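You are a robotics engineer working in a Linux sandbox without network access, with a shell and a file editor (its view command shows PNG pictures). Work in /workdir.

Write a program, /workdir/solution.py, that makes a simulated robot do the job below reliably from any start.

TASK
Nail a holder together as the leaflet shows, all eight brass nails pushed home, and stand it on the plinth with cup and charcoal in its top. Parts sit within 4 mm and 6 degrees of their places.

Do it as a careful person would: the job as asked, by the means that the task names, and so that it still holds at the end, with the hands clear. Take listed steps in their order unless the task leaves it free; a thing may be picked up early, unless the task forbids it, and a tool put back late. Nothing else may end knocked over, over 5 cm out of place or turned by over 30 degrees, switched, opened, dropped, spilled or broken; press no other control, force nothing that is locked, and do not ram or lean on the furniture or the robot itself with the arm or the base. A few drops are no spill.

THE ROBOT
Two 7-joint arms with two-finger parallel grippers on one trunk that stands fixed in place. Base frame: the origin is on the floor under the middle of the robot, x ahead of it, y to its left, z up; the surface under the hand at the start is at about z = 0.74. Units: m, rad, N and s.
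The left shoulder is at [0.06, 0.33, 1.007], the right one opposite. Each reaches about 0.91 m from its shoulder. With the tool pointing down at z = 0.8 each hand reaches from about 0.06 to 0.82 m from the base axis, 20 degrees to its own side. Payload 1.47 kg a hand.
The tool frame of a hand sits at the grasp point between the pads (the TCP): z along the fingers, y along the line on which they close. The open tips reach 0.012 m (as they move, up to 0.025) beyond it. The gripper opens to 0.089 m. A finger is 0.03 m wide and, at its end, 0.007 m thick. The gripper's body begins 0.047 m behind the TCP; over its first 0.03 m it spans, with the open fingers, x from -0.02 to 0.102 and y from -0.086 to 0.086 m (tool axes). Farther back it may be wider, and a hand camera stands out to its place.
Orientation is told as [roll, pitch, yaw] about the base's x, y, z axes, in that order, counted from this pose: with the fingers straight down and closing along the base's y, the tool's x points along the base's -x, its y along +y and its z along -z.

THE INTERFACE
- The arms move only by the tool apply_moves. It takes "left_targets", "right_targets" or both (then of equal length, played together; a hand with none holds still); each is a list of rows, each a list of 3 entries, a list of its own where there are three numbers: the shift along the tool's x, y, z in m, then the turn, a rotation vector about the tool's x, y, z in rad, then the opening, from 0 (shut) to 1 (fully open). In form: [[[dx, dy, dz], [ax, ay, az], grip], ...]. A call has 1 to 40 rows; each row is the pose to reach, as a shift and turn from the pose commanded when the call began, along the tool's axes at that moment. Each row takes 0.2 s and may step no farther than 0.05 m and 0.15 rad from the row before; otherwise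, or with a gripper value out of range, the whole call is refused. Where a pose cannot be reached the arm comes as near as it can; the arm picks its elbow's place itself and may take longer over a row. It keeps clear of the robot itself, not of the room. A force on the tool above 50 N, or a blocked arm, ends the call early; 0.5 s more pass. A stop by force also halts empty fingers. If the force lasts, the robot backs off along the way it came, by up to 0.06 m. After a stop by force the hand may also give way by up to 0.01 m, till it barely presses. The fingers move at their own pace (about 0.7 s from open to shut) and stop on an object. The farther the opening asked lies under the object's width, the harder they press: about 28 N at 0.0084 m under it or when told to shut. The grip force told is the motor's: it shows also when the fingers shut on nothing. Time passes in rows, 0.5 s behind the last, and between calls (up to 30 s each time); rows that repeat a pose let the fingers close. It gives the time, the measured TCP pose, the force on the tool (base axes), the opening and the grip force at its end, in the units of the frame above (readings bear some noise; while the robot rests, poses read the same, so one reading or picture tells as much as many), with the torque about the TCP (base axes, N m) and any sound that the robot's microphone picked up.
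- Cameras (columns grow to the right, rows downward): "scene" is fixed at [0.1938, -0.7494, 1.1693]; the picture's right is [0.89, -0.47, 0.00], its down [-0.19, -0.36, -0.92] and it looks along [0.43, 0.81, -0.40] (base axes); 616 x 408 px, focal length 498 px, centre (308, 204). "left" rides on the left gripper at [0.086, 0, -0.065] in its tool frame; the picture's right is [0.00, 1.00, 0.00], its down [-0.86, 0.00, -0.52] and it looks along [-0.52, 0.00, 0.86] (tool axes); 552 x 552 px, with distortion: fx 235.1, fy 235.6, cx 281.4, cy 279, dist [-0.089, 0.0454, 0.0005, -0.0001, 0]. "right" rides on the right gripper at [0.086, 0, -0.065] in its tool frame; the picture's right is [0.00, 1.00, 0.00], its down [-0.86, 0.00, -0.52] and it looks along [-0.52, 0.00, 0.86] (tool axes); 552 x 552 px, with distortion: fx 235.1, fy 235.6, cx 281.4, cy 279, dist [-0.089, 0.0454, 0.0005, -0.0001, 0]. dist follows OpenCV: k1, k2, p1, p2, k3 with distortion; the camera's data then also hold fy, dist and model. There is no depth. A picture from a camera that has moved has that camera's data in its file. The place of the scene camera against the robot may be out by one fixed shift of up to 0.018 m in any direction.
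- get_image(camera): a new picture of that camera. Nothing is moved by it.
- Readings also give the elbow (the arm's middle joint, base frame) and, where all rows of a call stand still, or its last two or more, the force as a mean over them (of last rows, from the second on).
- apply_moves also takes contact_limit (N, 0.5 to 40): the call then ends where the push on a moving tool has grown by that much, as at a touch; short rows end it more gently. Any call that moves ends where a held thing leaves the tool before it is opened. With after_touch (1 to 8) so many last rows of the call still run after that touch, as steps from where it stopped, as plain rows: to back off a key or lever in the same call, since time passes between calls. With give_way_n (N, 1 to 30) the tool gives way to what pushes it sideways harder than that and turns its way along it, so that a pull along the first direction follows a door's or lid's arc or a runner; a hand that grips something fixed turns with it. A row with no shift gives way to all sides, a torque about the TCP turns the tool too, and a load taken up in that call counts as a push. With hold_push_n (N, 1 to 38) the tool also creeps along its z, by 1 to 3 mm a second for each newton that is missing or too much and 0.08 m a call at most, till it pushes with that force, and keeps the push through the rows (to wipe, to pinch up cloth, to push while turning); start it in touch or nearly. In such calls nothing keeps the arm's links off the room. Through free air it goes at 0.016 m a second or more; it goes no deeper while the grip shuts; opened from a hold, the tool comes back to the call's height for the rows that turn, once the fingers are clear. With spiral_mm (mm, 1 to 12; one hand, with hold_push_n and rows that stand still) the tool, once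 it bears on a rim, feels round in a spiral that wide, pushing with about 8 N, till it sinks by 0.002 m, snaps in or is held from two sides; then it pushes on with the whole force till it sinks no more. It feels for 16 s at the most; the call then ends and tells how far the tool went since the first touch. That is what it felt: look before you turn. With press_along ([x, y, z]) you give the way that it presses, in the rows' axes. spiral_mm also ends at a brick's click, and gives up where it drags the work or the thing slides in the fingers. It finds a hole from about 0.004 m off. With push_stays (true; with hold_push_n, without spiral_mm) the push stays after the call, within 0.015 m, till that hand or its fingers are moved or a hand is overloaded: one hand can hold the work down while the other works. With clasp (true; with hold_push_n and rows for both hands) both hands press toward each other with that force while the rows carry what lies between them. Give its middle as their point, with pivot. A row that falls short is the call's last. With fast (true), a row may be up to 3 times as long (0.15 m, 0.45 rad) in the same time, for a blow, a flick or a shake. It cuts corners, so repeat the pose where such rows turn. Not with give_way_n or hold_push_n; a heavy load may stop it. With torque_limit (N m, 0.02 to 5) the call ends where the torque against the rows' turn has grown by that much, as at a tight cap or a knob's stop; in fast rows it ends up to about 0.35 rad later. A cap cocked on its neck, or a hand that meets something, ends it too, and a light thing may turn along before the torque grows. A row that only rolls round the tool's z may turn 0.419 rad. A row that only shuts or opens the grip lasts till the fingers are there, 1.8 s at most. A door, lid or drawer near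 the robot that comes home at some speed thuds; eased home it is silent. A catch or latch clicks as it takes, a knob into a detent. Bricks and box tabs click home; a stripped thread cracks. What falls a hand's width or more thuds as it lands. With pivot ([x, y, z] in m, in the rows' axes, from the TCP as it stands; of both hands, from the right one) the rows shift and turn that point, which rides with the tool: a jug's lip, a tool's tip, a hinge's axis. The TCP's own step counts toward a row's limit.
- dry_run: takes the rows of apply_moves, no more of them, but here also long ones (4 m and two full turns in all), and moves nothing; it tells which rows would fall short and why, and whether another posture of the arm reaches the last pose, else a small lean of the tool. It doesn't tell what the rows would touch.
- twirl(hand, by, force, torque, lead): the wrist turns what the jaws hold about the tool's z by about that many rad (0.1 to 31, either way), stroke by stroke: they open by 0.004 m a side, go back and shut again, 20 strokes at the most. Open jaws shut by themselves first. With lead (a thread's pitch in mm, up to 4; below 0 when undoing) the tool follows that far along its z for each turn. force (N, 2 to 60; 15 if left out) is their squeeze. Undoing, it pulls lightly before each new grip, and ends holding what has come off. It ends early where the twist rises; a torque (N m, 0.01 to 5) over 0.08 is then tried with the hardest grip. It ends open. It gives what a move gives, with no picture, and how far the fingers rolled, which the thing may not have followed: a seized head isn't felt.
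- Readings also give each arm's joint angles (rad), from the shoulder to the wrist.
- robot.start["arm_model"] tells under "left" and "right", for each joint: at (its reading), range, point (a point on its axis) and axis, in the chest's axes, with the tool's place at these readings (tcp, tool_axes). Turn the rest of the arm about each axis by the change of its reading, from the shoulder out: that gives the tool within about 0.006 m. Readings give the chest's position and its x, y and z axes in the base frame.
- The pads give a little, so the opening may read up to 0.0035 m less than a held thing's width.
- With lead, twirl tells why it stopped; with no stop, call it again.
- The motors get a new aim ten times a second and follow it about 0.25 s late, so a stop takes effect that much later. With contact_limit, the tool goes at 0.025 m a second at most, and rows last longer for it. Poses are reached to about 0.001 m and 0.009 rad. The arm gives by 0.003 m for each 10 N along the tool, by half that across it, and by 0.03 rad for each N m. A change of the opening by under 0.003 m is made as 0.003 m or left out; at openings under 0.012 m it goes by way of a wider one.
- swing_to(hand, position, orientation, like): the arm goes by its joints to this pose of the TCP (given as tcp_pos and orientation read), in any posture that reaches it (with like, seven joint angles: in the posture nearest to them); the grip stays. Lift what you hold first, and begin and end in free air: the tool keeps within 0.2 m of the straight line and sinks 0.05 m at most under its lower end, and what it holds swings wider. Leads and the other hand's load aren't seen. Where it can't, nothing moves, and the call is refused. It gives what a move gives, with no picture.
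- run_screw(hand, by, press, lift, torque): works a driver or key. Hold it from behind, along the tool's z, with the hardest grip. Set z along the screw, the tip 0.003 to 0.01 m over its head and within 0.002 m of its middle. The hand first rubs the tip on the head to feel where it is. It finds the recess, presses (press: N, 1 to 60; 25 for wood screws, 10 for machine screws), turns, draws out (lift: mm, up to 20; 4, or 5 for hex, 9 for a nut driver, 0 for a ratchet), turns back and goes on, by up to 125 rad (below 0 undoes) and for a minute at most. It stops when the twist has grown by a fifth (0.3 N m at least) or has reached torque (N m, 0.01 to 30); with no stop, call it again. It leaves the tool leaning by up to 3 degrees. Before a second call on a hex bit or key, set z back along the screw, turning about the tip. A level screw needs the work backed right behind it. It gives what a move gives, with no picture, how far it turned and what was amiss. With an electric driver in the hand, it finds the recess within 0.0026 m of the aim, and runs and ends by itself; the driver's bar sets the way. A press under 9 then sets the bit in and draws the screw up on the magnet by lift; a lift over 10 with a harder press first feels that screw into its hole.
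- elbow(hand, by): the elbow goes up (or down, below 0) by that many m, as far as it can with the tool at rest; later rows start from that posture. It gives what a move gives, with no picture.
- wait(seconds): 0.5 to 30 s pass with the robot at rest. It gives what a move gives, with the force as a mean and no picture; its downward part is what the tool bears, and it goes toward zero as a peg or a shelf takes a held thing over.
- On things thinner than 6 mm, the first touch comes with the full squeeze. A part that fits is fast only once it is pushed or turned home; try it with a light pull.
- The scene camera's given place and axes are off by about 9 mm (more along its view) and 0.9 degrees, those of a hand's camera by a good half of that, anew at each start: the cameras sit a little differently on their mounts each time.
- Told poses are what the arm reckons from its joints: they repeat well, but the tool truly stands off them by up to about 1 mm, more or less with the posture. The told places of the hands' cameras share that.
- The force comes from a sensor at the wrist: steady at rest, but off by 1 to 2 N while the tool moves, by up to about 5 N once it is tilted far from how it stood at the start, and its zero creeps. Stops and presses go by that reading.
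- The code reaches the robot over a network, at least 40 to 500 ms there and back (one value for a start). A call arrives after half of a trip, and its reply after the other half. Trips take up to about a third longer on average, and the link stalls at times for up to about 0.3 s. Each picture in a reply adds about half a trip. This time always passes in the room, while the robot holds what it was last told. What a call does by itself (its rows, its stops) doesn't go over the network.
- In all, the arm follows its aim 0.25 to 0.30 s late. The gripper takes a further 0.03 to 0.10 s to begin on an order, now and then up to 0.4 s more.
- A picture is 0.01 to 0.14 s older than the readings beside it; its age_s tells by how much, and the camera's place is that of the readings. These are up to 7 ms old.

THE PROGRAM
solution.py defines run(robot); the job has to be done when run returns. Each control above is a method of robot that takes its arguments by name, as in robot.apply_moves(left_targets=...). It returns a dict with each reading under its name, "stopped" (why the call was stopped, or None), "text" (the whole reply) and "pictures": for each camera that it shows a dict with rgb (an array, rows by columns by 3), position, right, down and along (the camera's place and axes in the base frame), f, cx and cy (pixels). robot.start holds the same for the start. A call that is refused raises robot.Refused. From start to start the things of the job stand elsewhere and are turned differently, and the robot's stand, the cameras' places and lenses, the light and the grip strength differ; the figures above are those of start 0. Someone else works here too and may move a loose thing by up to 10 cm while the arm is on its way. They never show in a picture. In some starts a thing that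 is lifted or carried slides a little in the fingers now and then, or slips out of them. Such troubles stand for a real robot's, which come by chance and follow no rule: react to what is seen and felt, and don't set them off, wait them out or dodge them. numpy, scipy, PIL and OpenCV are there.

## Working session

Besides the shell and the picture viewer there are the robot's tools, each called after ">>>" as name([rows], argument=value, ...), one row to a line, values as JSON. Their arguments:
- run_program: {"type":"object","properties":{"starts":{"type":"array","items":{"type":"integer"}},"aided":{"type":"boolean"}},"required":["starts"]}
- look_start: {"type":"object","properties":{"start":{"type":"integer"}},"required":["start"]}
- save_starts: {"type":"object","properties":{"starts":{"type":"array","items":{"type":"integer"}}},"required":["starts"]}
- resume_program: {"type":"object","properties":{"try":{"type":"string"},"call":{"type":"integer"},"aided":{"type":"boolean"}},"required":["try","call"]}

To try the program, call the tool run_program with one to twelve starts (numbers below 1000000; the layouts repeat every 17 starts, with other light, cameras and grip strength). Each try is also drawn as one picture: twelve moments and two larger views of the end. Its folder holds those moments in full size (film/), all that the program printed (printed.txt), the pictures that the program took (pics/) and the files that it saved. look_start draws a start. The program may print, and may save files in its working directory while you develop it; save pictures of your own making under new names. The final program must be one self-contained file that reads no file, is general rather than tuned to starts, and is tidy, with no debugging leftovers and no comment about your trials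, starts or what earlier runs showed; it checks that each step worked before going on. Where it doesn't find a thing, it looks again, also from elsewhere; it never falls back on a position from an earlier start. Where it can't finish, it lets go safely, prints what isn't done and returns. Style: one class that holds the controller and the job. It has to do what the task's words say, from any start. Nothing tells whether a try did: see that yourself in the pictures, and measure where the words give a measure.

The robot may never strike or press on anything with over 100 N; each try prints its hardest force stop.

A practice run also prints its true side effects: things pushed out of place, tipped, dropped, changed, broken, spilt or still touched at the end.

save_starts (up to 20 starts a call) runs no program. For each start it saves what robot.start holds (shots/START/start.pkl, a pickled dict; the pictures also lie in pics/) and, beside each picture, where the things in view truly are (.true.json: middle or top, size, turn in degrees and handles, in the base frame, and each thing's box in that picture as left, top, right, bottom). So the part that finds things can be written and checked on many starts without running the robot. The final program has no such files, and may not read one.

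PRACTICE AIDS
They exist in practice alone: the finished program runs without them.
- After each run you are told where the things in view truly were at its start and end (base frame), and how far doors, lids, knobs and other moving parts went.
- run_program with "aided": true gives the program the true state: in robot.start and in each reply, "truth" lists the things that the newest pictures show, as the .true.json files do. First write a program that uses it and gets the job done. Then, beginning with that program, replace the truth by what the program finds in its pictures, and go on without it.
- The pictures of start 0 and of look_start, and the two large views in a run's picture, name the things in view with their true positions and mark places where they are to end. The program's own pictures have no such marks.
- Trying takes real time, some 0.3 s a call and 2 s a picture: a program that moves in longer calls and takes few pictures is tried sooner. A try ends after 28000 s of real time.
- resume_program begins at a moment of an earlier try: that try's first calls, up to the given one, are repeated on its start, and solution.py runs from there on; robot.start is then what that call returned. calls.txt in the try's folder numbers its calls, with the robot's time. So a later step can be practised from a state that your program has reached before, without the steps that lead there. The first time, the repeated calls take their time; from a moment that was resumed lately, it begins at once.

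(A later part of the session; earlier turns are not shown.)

```bash
cd /workdir; ls runs/003_start0 runs/003_start0/pics | tr '\n' ' '; head -60 runs/003_start0/printed.txt | cut -c1-420; head -8 runs/003_start0/calls.txt | cut -c1-300
```

```text
runs/003_start0: calls.txt film film.png p000.pkl p001.pkl p002.pkl p003.pkl p004.pkl p005.pkl p006.pkl p007.pkl p008.pkl p009.pkl p010.pkl p011.pkl p012.pkl p013.pkl p014.pkl p015.pkl p016.pkl p017.pkl p018.pkl p019.pkl p020.pkl p021.pkl p022.pkl p023.pkl p024.pkl p025.pkl p026.pkl p027.pkl p028.pkl p029.pkl pics printed.txt solution.py  runs/003_start0/pics: 000_left.json 000_left.png 000_right.json 000_right.png 000_scene.json 000_scene.png 002_left.json 002_left.png 004_left.json 004_left.png 007_left.json 007_left.png 009_left.json 009_left.png 012_left.json 012_left.png 014_left.json 014_left.png 016_left.json 016_left.png 019_left.json 019_left.png 021_left.json 021_left.png 023_left.json 023_left.png 026_left.json 026_left.png 028_left.json 028_left.png 031_left.json 031_left.png 035_left.json 035_left.png 040_left.json 040_left.png 045_left.json 045_left.png 050_left.json 050_left.png 055_left.json 055_left.png 059_left.json 059_left.png 063_left.json 063_left.png 066_left.json 066_left.png 071_left.json 071_left.png 076_right.json 076_right.png 080_right.json 080_right.png 085_right.json 085_right.png 088_right.json 088_right.png 093_right.json 093_right.png 096_right.json 096_right.png 101_right.json 101_right.png 105_right.json 105_right.png ['Refused', 'start']
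move left [0.5  0.12 1.  ] err [0.4 0.3 0.5] [ 0.     0.001 -0.002] F [0.2, 0.0, 0.3] w 0.0887 None q [0.824, 0.044, -0.386, 1.895, 0.019, 1.206, -2.714] t 1.2
clock: 1.2
left_tcp_pos: [0.5004, 0.1203, 1.0005]
left_orientation: [0.0, 0.001, -0.002]
left_force: [0.2, 0.0, 0.3]
left_torque: [-0.01, 0.02, 0.0]
left_width: 0.0887
left_finger_force: 0.1
left_joint angles: [0.824, 0.044, -0.386, 1.895, 0.019, 1.206, -2.714]
left_elbow: [0.1158, 0.2981, 1.2978]
right_tcp_pos: [0.5094, -0.3184, 1.0397]
right_orientation: [-0.002, 0.0, 0.001]
right_force: [0.1, 0.0, -0.2]
right_torque: [0.0, 0.01, 0.0]
right_width: 0.0887
right_finger_force: 0.1
right_joint angles: [-1.48, -0.489, 1.246, 1.92, 0.466, 1.408, 2.786]
right_elbow: [0.098, -0.2031, 1.2739]
left joints allow a turn about the tool's z of: [0.349, -5.76]
chest position: [0.0001, -0.0002, 1.0069]
chest axes: [[1.0, 0.0, 0.0], [0.0, 1.0, 0.0], [0.0, 0.0, 1.0]]
dict_keys(['stopped', 'text', 'clock', 'left_tcp_pos', 'left_orientation', 'left_force', 'left_torque', 'left_width', 'left_finger_force', 'left_joint angles', 'left_elbow', 'right_tcp_pos', 'right_orientation', 'right_force', 'right_torque', 'right_width', 'right_finger_force', 'right_joint angles', 'right_elbow', "left joints allow a turn about the tool's z of", 'chest position', 'chest axes', 'truth', 'pictures'])
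taken dict_keys(['stopped', 'text', 'taken', 'truth', 'pictures'])
{'name': 'small plinth', 'centre': [0.582, -0.112, 0.76], 'size': [0.092, 0.092, 0.041], 'yaw': -143.0, 'tilt': 0, 'foot_top_z': [0.74, 0.781]}
{'name': 'drilled side panel', 'centre': [0.466, 0.355, 0.78], 'size': [0.152, 0.066, 0.008], 'yaw': -90.0, 'tilt': 90, 'foot_top_z': [0.743, 0.818]}
{'name': 'drilled side panel', 'centre': [0.418, 0.355, 0.78], 'size': [0.152, 0.066, 0.008], 'yaw': -90.0, 'tilt': 90, 'foot_top_z': [0.743, 0.818]}
{'name': 'drilled keyhole panel', 'centre': [0.603, 0.369, 0.764], 'size': [0.158, 0.096, 0.008], 'yaw': 173.0, 'tilt': 0, 'foot_top_z': [0.76, 0.767]}
{'name': 'drilled keyhole panel', 'centre': [0.618, 0.493, 0.764], 'size': [0.158, 0.096, 0.008], 'yaw': 173.0, 'tilt': 0, 'foot_top_z': [0.76, 0.767]}
{'name': 'tin cup', 'centre': [0.433, -0.009, 0.76], 'size': [0.084, 0.072, 0.04], 'yaw': 56.0, 'tilt': 0, 'foot_top_z': [0.74, 0.78]}
{'name': 'charcoal tablet', 'centre': [0.487, -0.308, 0.748], 'size': [0.033, 0.033, 0.016], 'yaw': 15.0, 'tilt': 0, 'foot_top_z': [0.74, 0.756]}
{'name': 'brass dome nail', 'centre': [0.419, -0.341, 0.744], 'size': [0.009, 0.009, 0.022], 'yaw': 139.0, 'tilt': 90, 'foot_top_z': [0.74, 0.749]}
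{'name': 'brass dome nail', 'centre': [0.769, -0.264, 0.744], 'size': [0.009, 0.009, 0.022], 'yaw': -87.0, 'tilt': 90, 'foot_top_z': [0.74, 0.749]}
{'name': 'brass dome nail', 'centre': [0.659, -0.259, 0.744], 'size': [0.009, 0.009, 0.022], 'yaw': 104.0, 'tilt': 90, 'foot_top_z': [0.74, 0.749]}
{'name': 'brass dome nail', 'centre': [0.396, 0.097, 0.744], 'size': [0.009, 0.009, 0.022], 'yaw': -157.0, 'tilt': 90, 'foot_top_z': [0.74, 0.749]}
{'name': 'brass dome nail', 'centre': [0.663, -0.347, 0.744], 'size': [0.009, 0.009, 0.022], 'yaw': -26.0, 'tilt': 90, 'foot_top_z': [0.74, 0.749]}
{'name': 'brass dome nail', 'centre': [0.427, 0.167, 0.744], 'size': [0.009, 0.009, 0.022], 'yaw': 12.0, 'tilt': 90, 'foot_top_z': [0.74, 0.749]}
{'name': 'brass dome nail', 'centre': [0.605, -0.25, 0.744], 'size': [0.009, 0.009, 0.022], 'yaw': -136.0, 'tilt': 90, 'foot_top_z': [0.74, 0.749]}
{'name': 'nail block', 'centre': [0.462, -0.17, 0.746], 'size': [0.15, 0.08, 0.013], 'yaw': -90.0, 'tilt': 0, 'foot_top_z': [0.74, 0.753]}
{'name': 'leaflet', 'centre': [0.79, 0.081, 0.873], 'size': [0.42, 0.193, 0.265], 'yaw': -90.0, 'tilt': 0, 'foot_top_z': [0.74, 1.005]}
move left [0.66 0.2  0.99] err [-1.  -0.7  0.3] [-0.003 -0.003 -0.001] F [0.0, -0.2, 0.1] w 0.0887 None q [0.583, 0.368, -0.429, 1.581, 0.138, 1.051, -3.009] t 4.0
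move left [0.66 0.1  0.99] err [ 0.5  0.4 -0.3] [0.002 0.006 0.002] F [0.3, -0.2, 0.5] w 0.0887 None q [0.689, 0.499, -0.408, 1.389, 0.147, 1.131, -2.85] t 6.0
move left [0.66 0.   0.99] err [ 0.5  1.4 -0.1] [ 0.002 -0.005  0.   ] F [0.0, -0.1, 0.2] w 0.0887 None q [0.735, 0.677, -0.342, 1.096, 0.134, 1.237, -2.695] t 8.7
move left [0.68 0.   0.93] err [-10.6  -0.3  30.3] [-0.002 -0.177  0.   ] F [0.1, -0.1, 0.1] w 0.0887 None q [0.559, 1.061, -0.269, 0.447, 0.236, 1.646, -2.698] t 11.3
move left [0.68 0.1  0.93] err [-2.3  0.  -1.9] [-0.003 -0.008 -0.002] F [-0.2, -0.2, -0.2] w 0.0887 None q [0.36, 1.045, -0.091, 0.532, 0.133, 1.724, -2.827] t 13.5
move left [0.68 0.2  0.93] err [ 1.9 -0.2  1.8] [0.004 0.01  0.001] F [-0.1, -0.2, 0.0] w 0.0887 None q [0.194, 0.853, 0.002, 0.859, 0.031, 1.613, -2.948] t 15.9
move left [0.6202 0.19   0.88  ] err [ 1.  -0.7  0.9] [ 0.    -0.007  0.001] F [0.1, -0.2, -0.2] w 0.0887 None q [0.183, 1.121, 0.047, 0.55, 0.075, 1.995, -2.913] t 18.6
move left [0.563  0.19   0.8864] err [ 0.4  0.6 -0.5] [0.    0.003 0.   ] F [0.0, -0.2, -0.1] w 0.0887 None q [0.237, 0.262, 0.035, 1.953, -0.01, 0.93, -2.866] t 21.0
move left [0.6202 0.11   0.88  ] err [-6.4  7.4 -0.3] [ 0.004 -0.046  0.001] F [0.2, -0.2, -0.4] w 0.0887 None q [0.288, 1.232, 0.073, 0.344, 0.093, 2.039, -2.789] t 23.5
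move left [0.563  0.11   0.8864] err [ 0.3 -0.2  1.4] [-0.002 -0.002 -0.002] F [0.1, -0.1, 0.1] w 0.0887 None q [0.337, 0.34, 0.084, 1.838, -0.033, 0.962, -2.709] t 25.9
move left [0.6202 0.04   0.88  ] err [-13.2  14.9   0.1] [-0.002 -0.106  0.003] F [0.2, -0.2, 0.0] w 0.0887 None q [0.368, 1.21, 0.12, 0.38, 0.073, 1.948, -2.691] t 28.4
move left [0.563  0.04   0.8864] err [-0.6  0.6 -0.9] [-0.002  0.     0.   ] F [-0.1, 0.0, 0.0] w 0.0887 None q [0.391, 0.445, 0.155, 1.693, -0.077, 1.009, -2.569] t 31.5
move left [0.55 0.04 0.98] err [  2.2   0.3 -16.7] [0.    0.    0.251] F [-0.1, -0.1, 0.0] w 0.0887 None q [-0.321, 1.456, 1.991, 1.501, -1.477, 1.998, -3.063] t 35.0
move left [0.5734 0.0774 0.9007] err [-20.8 -35.9  61.1] [0.085 0.026 0.249] F [-0.1, 0.0, 0.0] w 0.0887 None q [-0.279, 1.546, 2.087, 1.503, -1.581, 2.089, -3.061] t 36.8
move left [0.55 0.04 0.98] err [ 0.6 -0.1  0.6] [ 0.    -0.002  0.002] F [-0.1, -0.1, -0.2] w 0.0887 None q [-0.262, 1.513, 2.11, 1.471, -1.567, 2.11, -1.915] t 39.9
move left [0.55 0.04 0.98] err [-0.3 -0.5 -0.5] [ 0.002 -0.     0.002] F [-0.2, -0.1, -0.1] w 0.0887 None q [-0.269, 1.503, 2.093, 1.473, -1.55, 2.1, -0.515] t 42.9
move left [0.5734 0.0026 0.9007] err [-0.8 -0.7  0.8] [-0.003  0.004 -0.005] F [-0.1, -0.1, -0.1] w 0.0887 None q [-0.145, 1.559, 1.958, 1.368, -1.684, 2.025, -0.557] t 45.3
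move left [0.55 0.04 0.98] err [ 0.1  0.8 -0.6] [ 0.002 -0.004  0.002] F [-0.1, 0.0, -0.2] w 0.0887 None q [-0.272, 1.503, 2.093, 1.478, -1.552, 2.098, -1.913] t 49.6
move left [0.55 0.19 0.98] err [ -0.1 -35.7  -0.2] [-0.004  0.001  0.33 ] F [-0.1, -0.1, 0.0] w 0.0887 None q [-0.555, 1.595, 2.171, 1.691, -1.517, 2.166, -3.061] t 52.4
move left [0.5734 0.2274 0.9007] err [-23.1 -72.7  78. ] [0.078 0.03  0.33 ] F [0.0, -0.1, 0.0] w 0.0887 None q [-0.536, 1.627, 2.201, 1.693, -1.548, 2.199, -3.061] t 53.5
1 1.2 s apply_moves
2 1.4 s get_image
3 4.0 s apply_moves
4 4.4 s get_image
5 6.0 s apply_moves
6 6.3 s get_image
7 8.7 s apply_moves
8 9.0 s get_image
```

```bash
cd /workdir && cat > dev/mont.py <<'E'
import sys,pickle,cv2,numpy as np
# usage: mont.py run cols scale idx...   (pictures are turned by 180 deg)
run=sys.argv[1]; cols=int(sys.argv[2]); sc=float(sys.argv[3])
ims=[]
for a in sys.argv[4:]:
    crop=None
    if ':' in a: a,c=a.split(':'); crop=list(map(int,c.split(',')))
    p=pickle.load(open(f'{run}/p{int(a):03d}.pkl','rb')); im=p['rgb'][:,:,::-1]
    if crop: im=im[crop[1]:crop[3],crop[0]:crop[2]]
    im=cv2.resize(np.ascontiguousarray(im),None,fx=abs(sc),fy=abs(sc),interpolation=cv2.INTER_CUBIC)
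    if sc<0: im=np.ascontiguousarray(im[::-1,::-1])
    cv2.putText(im,a+' '+str(p.get('name') or ''),(5,20),0,0.6,(0,255,255),2); ims.append(im)
H=max(i.shape[0] for i in ims); W=max(i.shape[1] for i in ims)
ims=[cv2.copyMakeBorder(i,0,H-i.shape[0],0,W-i.shape[1],0) for i in ims]
while len(ims)%cols: ims.append(np.zeros_like(ims[0]))
cv2.imwrite('tmp/m.png',np.vstack([np.hstack(ims[i:i+cols]) for i in range(0,len(ims),cols)]))
E
python3 dev/mont.py runs/003_start0 2 -1.7 2 6 5 4
```

```text
(no output)
```

View /workdir/tmp/m.png

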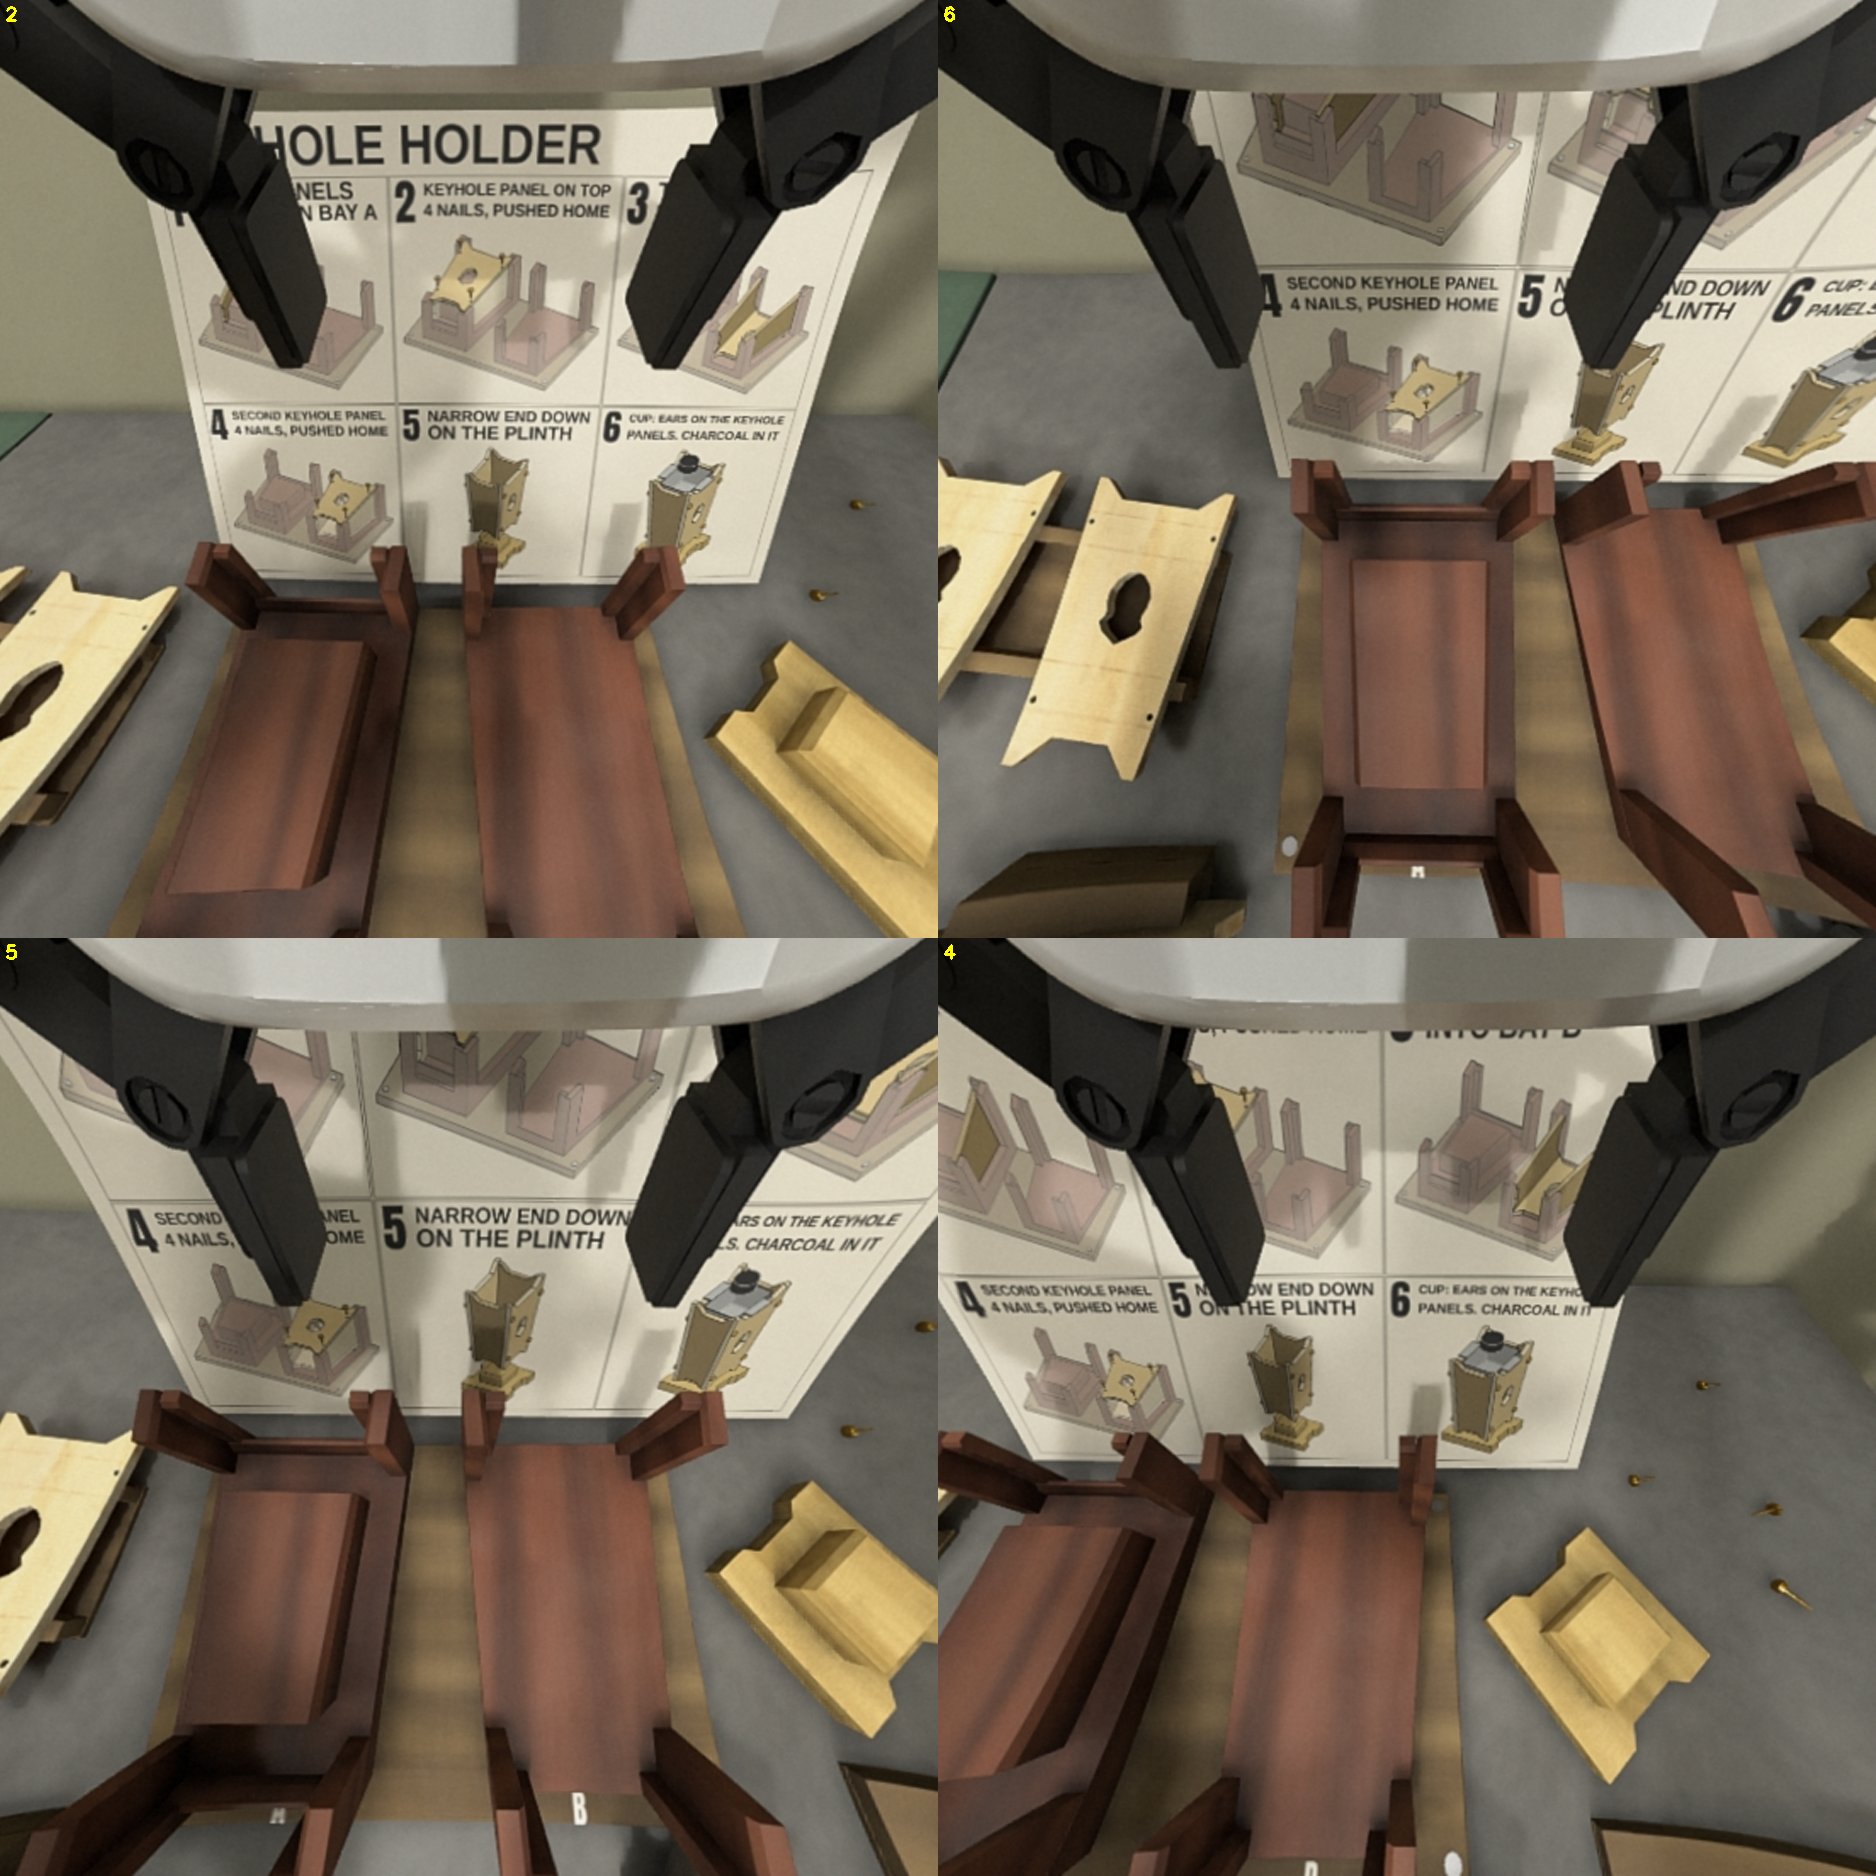

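```bash
cd /workdir && python3 dev/mont.py runs/003_start0 3 -1.15 7 8 11 12 13 14 15 16 21; cp tmp/m.png tmp/m1.png;  python3 dev/mont.py runs/003_start0 3 -1.15 17 18 19 22 23 24 25 26 28
```

```text
(no output)
```

View /workdir/tmp/m1.png

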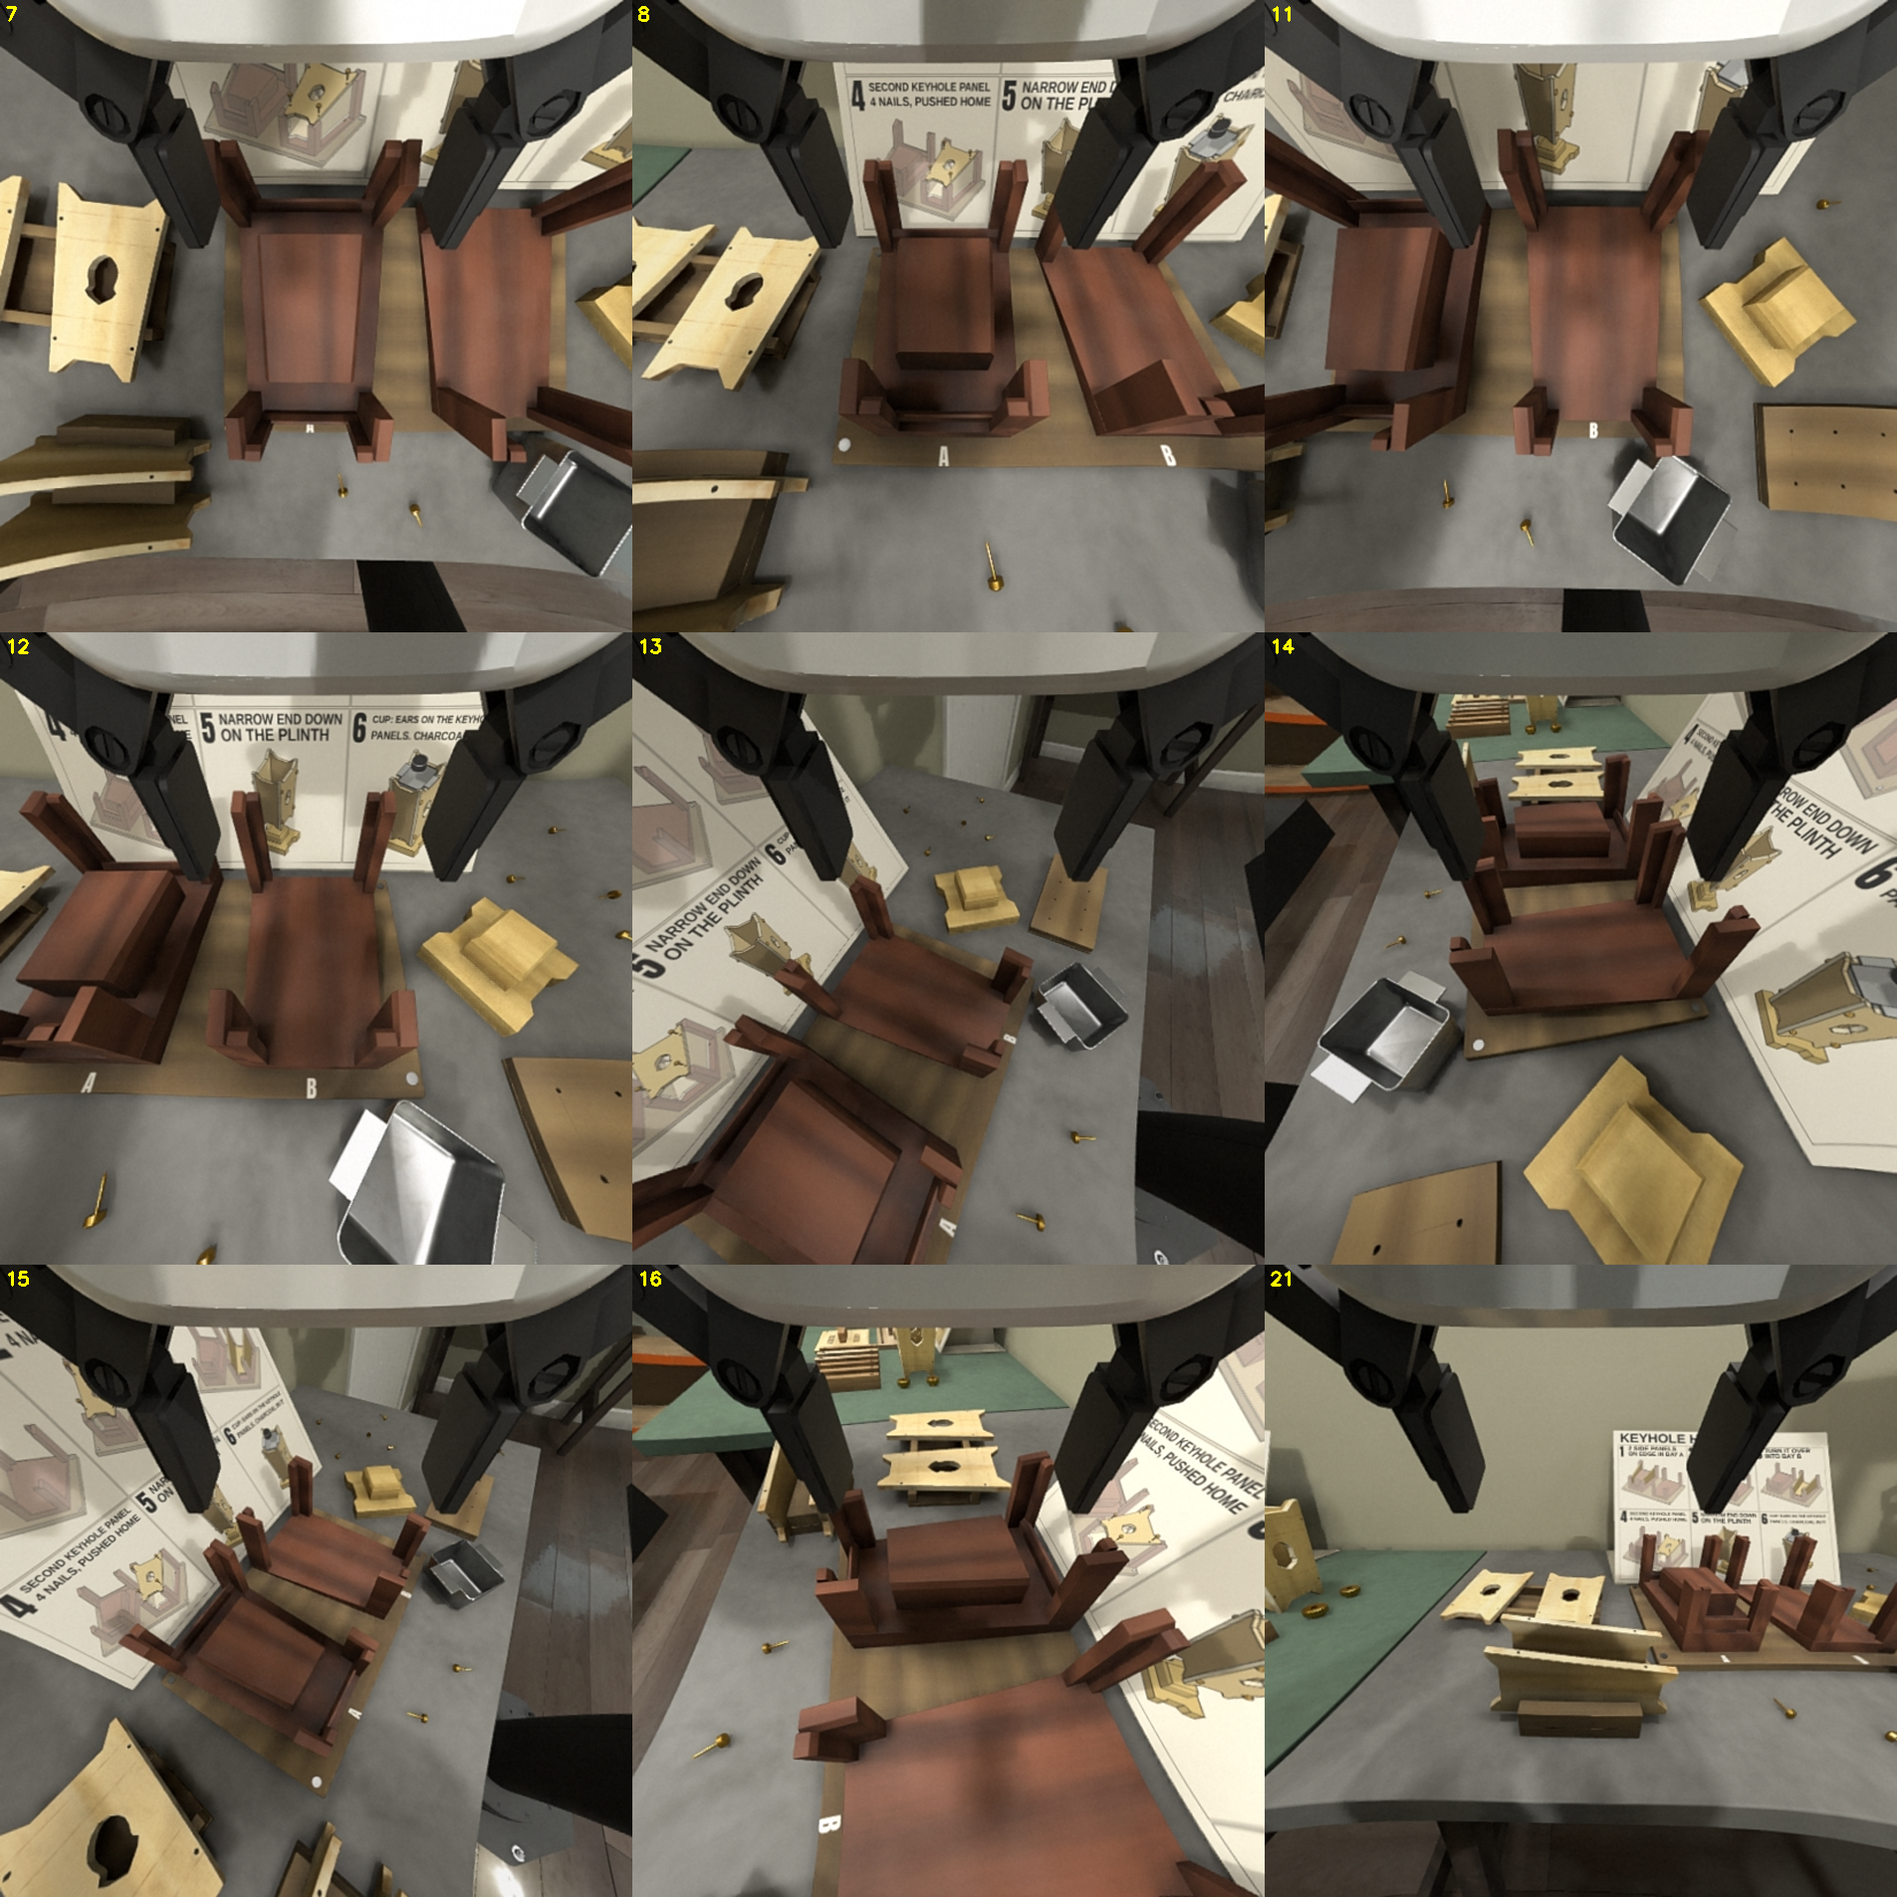

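View /workdir/tmp/m.png

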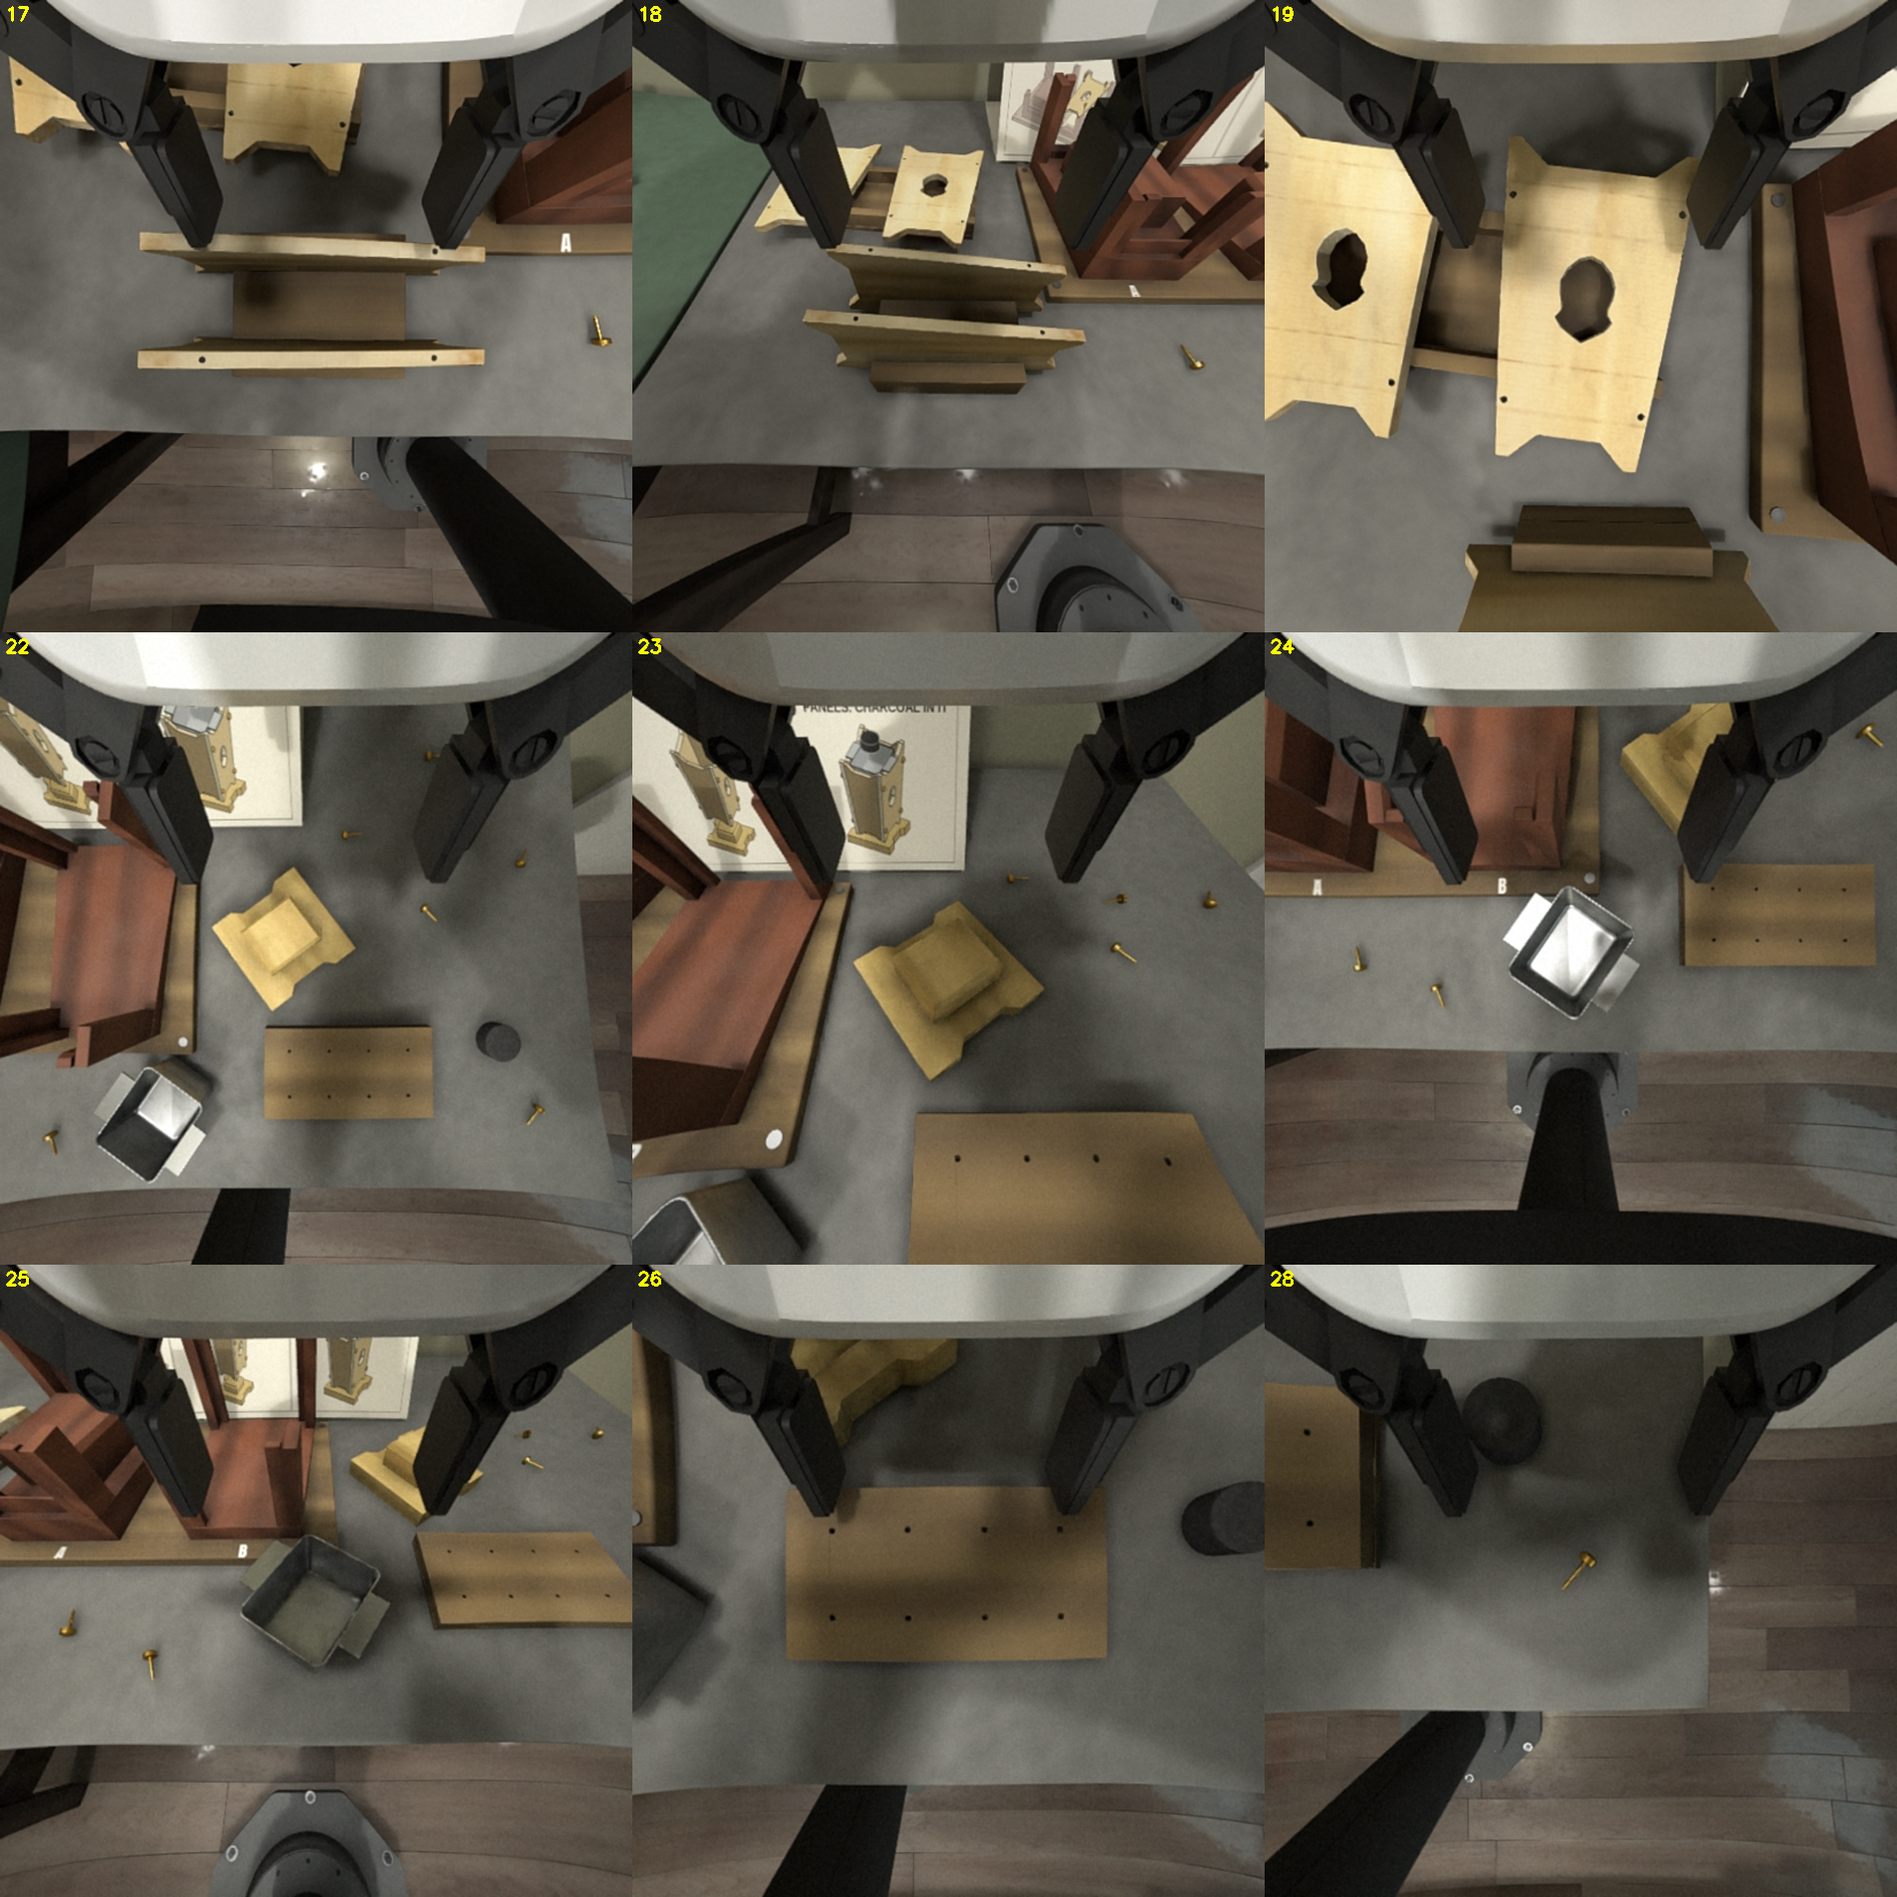

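```bash
cd /workdir && cat > dev/geo.py <<'E'
import numpy as np, cv2, pickle, glob
from scipy.spatial.transform import Rotation as Rot
from scipy.optimize import least_squares
R0 = np.diag([-1.0, 1.0, -1.0]); D=np.pi/180
def rot(v): return Rot.from_rotvec(np.asarray(v, float)).as_matrix()
def rx(a): return rot([a, 0, 0])
def ry(a): return rot([0, a, 0])
def rz(a): return rot([0, 0, a])
def rvec(R): return Rot.from_matrix(R).as_rotvec()
def load(run): return [pickle.load(open(f,'rb')) for f in sorted(glob.glob(run+'/p[0-9]*.pkl'))]
class Cam:
    def __init__(s,p,cal=np.zeros(6)):
        R=Rot.from_matrix(np.array([p['right'],p['down'],p['along']]).T).as_matrix()
        s.c=np.array(p['position'])+R@cal[:3]; s.R=R@rot(cal[3:6])
        k=1+(cal[6] if len(cal)>6 else 0)
        s.K=np.array([[p['f']*k,0,p['cx']],[0,p.get('fy',p['f'])*k,p['cy']],[0,0,1]]); s.d=np.array(p.get('dist',np.zeros(5)),float); s.rgb=p['rgb']
        if len(cal)>7: s.K[0,2]+=cal[7]; s.K[1,2]+=cal[8]
        if len(cal)>9: s.d=s.d+np.r_[cal[9],cal[10],0,0,0]
    def proj(s,P):
        q=(np.asarray(P,float)-s.c)@s.R; x=q[...,0]/q[...,2]; y=q[...,1]/q[...,2]; r=x*x+y*y; k1,k2,p1,p2,k3=s.d
        g=1+k1*r+k2*r*r
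        return np.stack([s.K[0,0]*(x*g+2*p1*x*y+p2*(r+2*x*x))+s.K[0,2],s.K[1,1]*(y*g+p1*(r+2*y*y)+2*p2*x*y)+s.K[1,2]],-1)
    def ray(s,uv):
        n=cv2.undistortPointsIter(np.asarray(uv,float).reshape(-1,1,2),s.K,s.d,None,None,(3,30,1e-6)).reshape(-1,2)
        d=np.c_[n,np.ones(len(n))]@s.R.T; return d/np.linalg.norm(d,axis=1,keepdims=True)
    def onz(s,uv,z):
        d=s.ray(uv); return s.c+d*((z-s.c[2])/d[:,2])[:,None]
def tri(cams,uvs):
    A=np.zeros((3,3)); b=np.zeros(3)
    for c,uv in zip(cams,uvs):
        d=c.ray(uv)[0]; M=np.eye(3)-np.outer(d,d); A+=M; b+=M@c.c
    P=np.linalg.solve(A,b); return P,[float(np.linalg.norm(c.proj(P)-uv)) for c,uv in zip(cams,uvs)]
E
cat > dev/cal0.py <<'E'
import sys; sys.path.insert(0,'dev')
from geo import *
ps=load(sys.argv[1])
ms=[]
for s in range(17):
    d=pickle.load(open(f'shots/{s}/start.pkl','rb'))
    for h in ('left','right'):
        R=Rot.from_euler('xyz',d[h+'_orientation']).as_matrix()@R0; c=Cam(d['pictures'][h])
        ms.append(np.r_[R.T@(c.c-d[h+'_tcp_pos']),(R.T@c.R).ravel()])
print(np.mean(ms,0).round(5),np.std(ms,0).round(5))
sift=cv2.SIFT_create(contrastThreshold=0.02)
for h in ('left','right'):
    P=[p for p in ps if p['cam']==h]
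    st=np.std([p['rgb'].mean(2) for p in P],0); mean=np.max([p['rgb'].mean(2) for p in P],0)
    mask=(cv2.erode((cv2.GaussianBlur(mean,(0,0),2)>55).astype(np.uint8),np.ones((15,15))))*255; mask[480:]=0
    F=[sift.detectAndCompute(cv2.cvtColor(p['rgb'],cv2.COLOR_RGB2GRAY),mask) for p in P]
    pairs=[]
    for i in range(len(P)):
        for j in range(i):
            m=[a for a,b in cv2.BFMatcher().knnMatch(F[i][1],F[j][1],k=2) if a.distance<0.7*b.distance and F[i][0][a.queryIdx].size<8]
            if len(m)<4: continue
            pairs.append([i,j,np.array([F[i][0][a.queryIdx].pt for a in m])-.25,np.array([F[j][0][a.trainIdx].pt for a in m])-.25])
    def res(x,sep=False):
        C=[Cam(p,x) for p in P]; out=[]
        for i,j,a,b in pairs:
            t=C[i].c-C[j].c; t/=np.linalg.norm(t); d1=C[i].ray(a); d2=C[j].ray(b)
            n1=np.cross(t,d1); n2=np.cross(t,d2)
            out.append(235*(n1*d2).sum(1)/np.sqrt((n1**2).sum(1)+(n2**2).sum(1)))
        return out if sep else np.concatenate(out)
    x=np.zeros(6)
    for th in (8,2,1):
        r=res(x,True); pairs=[[i,j,a[abs(e)<th],b[abs(e)<th]] for (i,j,a,b),e in zip(pairs,r) if (abs(e)<th).sum()>2]
        o=least_squares(res,x,loss='soft_l1',f_scale=0.3,x_scale=0.001); x=o.x
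        print(h,len(o.fun),np.std(o.fun).round(3),(x*1000).round(2),(1000*np.sqrt(np.diag(np.linalg.inv(o.jac.T@o.jac)))*0.3).round(2))
    np.save(sys.argv[1]+f'/cal_{h}.npy',x)
    o=least_squares(res,np.r_[x,0,0,0,0,0],loss='soft_l1',f_scale=0.3,x_scale=[0.001]*7+[1,1,.01,.01]); print(np.std(o.fun).round(3),(o.x*1000).round(2))
E
python3 dev/cal0.py runs/003_start0
```

```text
[ 8.6830e-02  7.0000e-04 -6.4260e-02 -9.0000e-05 -8.5620e-01 -5.1664e-01
  1.0000e+00 -3.0000e-05 -1.4000e-04  1.1000e-04 -5.1664e-01  8.5620e-01] [0.00089 0.00017 0.00094 0.00126 0.0006  0.00099 0.      0.00116 0.001
 0.00086 0.00099 0.0006 ]
left 4996 1.795 [ 3.08 -1.59 -0.17 -6.57  9.52 -4.03] [0.08 0.07 0.08 0.23 0.21 0.1 ]
left 4503 0.449 [ 3.57 -1.93 -0.17 -7.39  8.54 -3.92] [0.07 0.08 0.08 0.24 0.2  0.1 ]
left 4274 0.329 [ 3.35 -1.92 -0.05 -7.55  8.92 -4.03] [0.08 0.08 0.08 0.24 0.21 0.1 ]
0.325 [ 2.8700e+00 -2.1100e+00 -2.4000e-01 -6.6900e+00  7.5800e+00 -3.8000e+00
 -1.5000e-01 -8.1216e+02 -5.4081e+02 -5.1000e-01  1.3000e-01]
right 130 1.778 [-121.41    1.01   -4.76   -5.51    6.75    2.68] [32.09  0.81  1.26  2.2   2.61  1.24]
right 104 0.49 [-7.28 -0.03 -0.82 -4.5   4.45  5.93] [25.7   0.7   0.99  2.02  2.11  0.96]
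right 95 0.221 [17.62  0.12 -0.06 -3.45  3.44  5.9 ] [29.56  0.81  1.    2.38  2.32  1.15]
0.167 [ 1.23000e+01 -1.27000e+00  4.90000e-01  6.51000e+00  6.08000e+00
  6.09000e+00 -1.57800e+01  3.44200e+01 -3.45416e+03  1.24800e+01
 -1.03800e+01]
```

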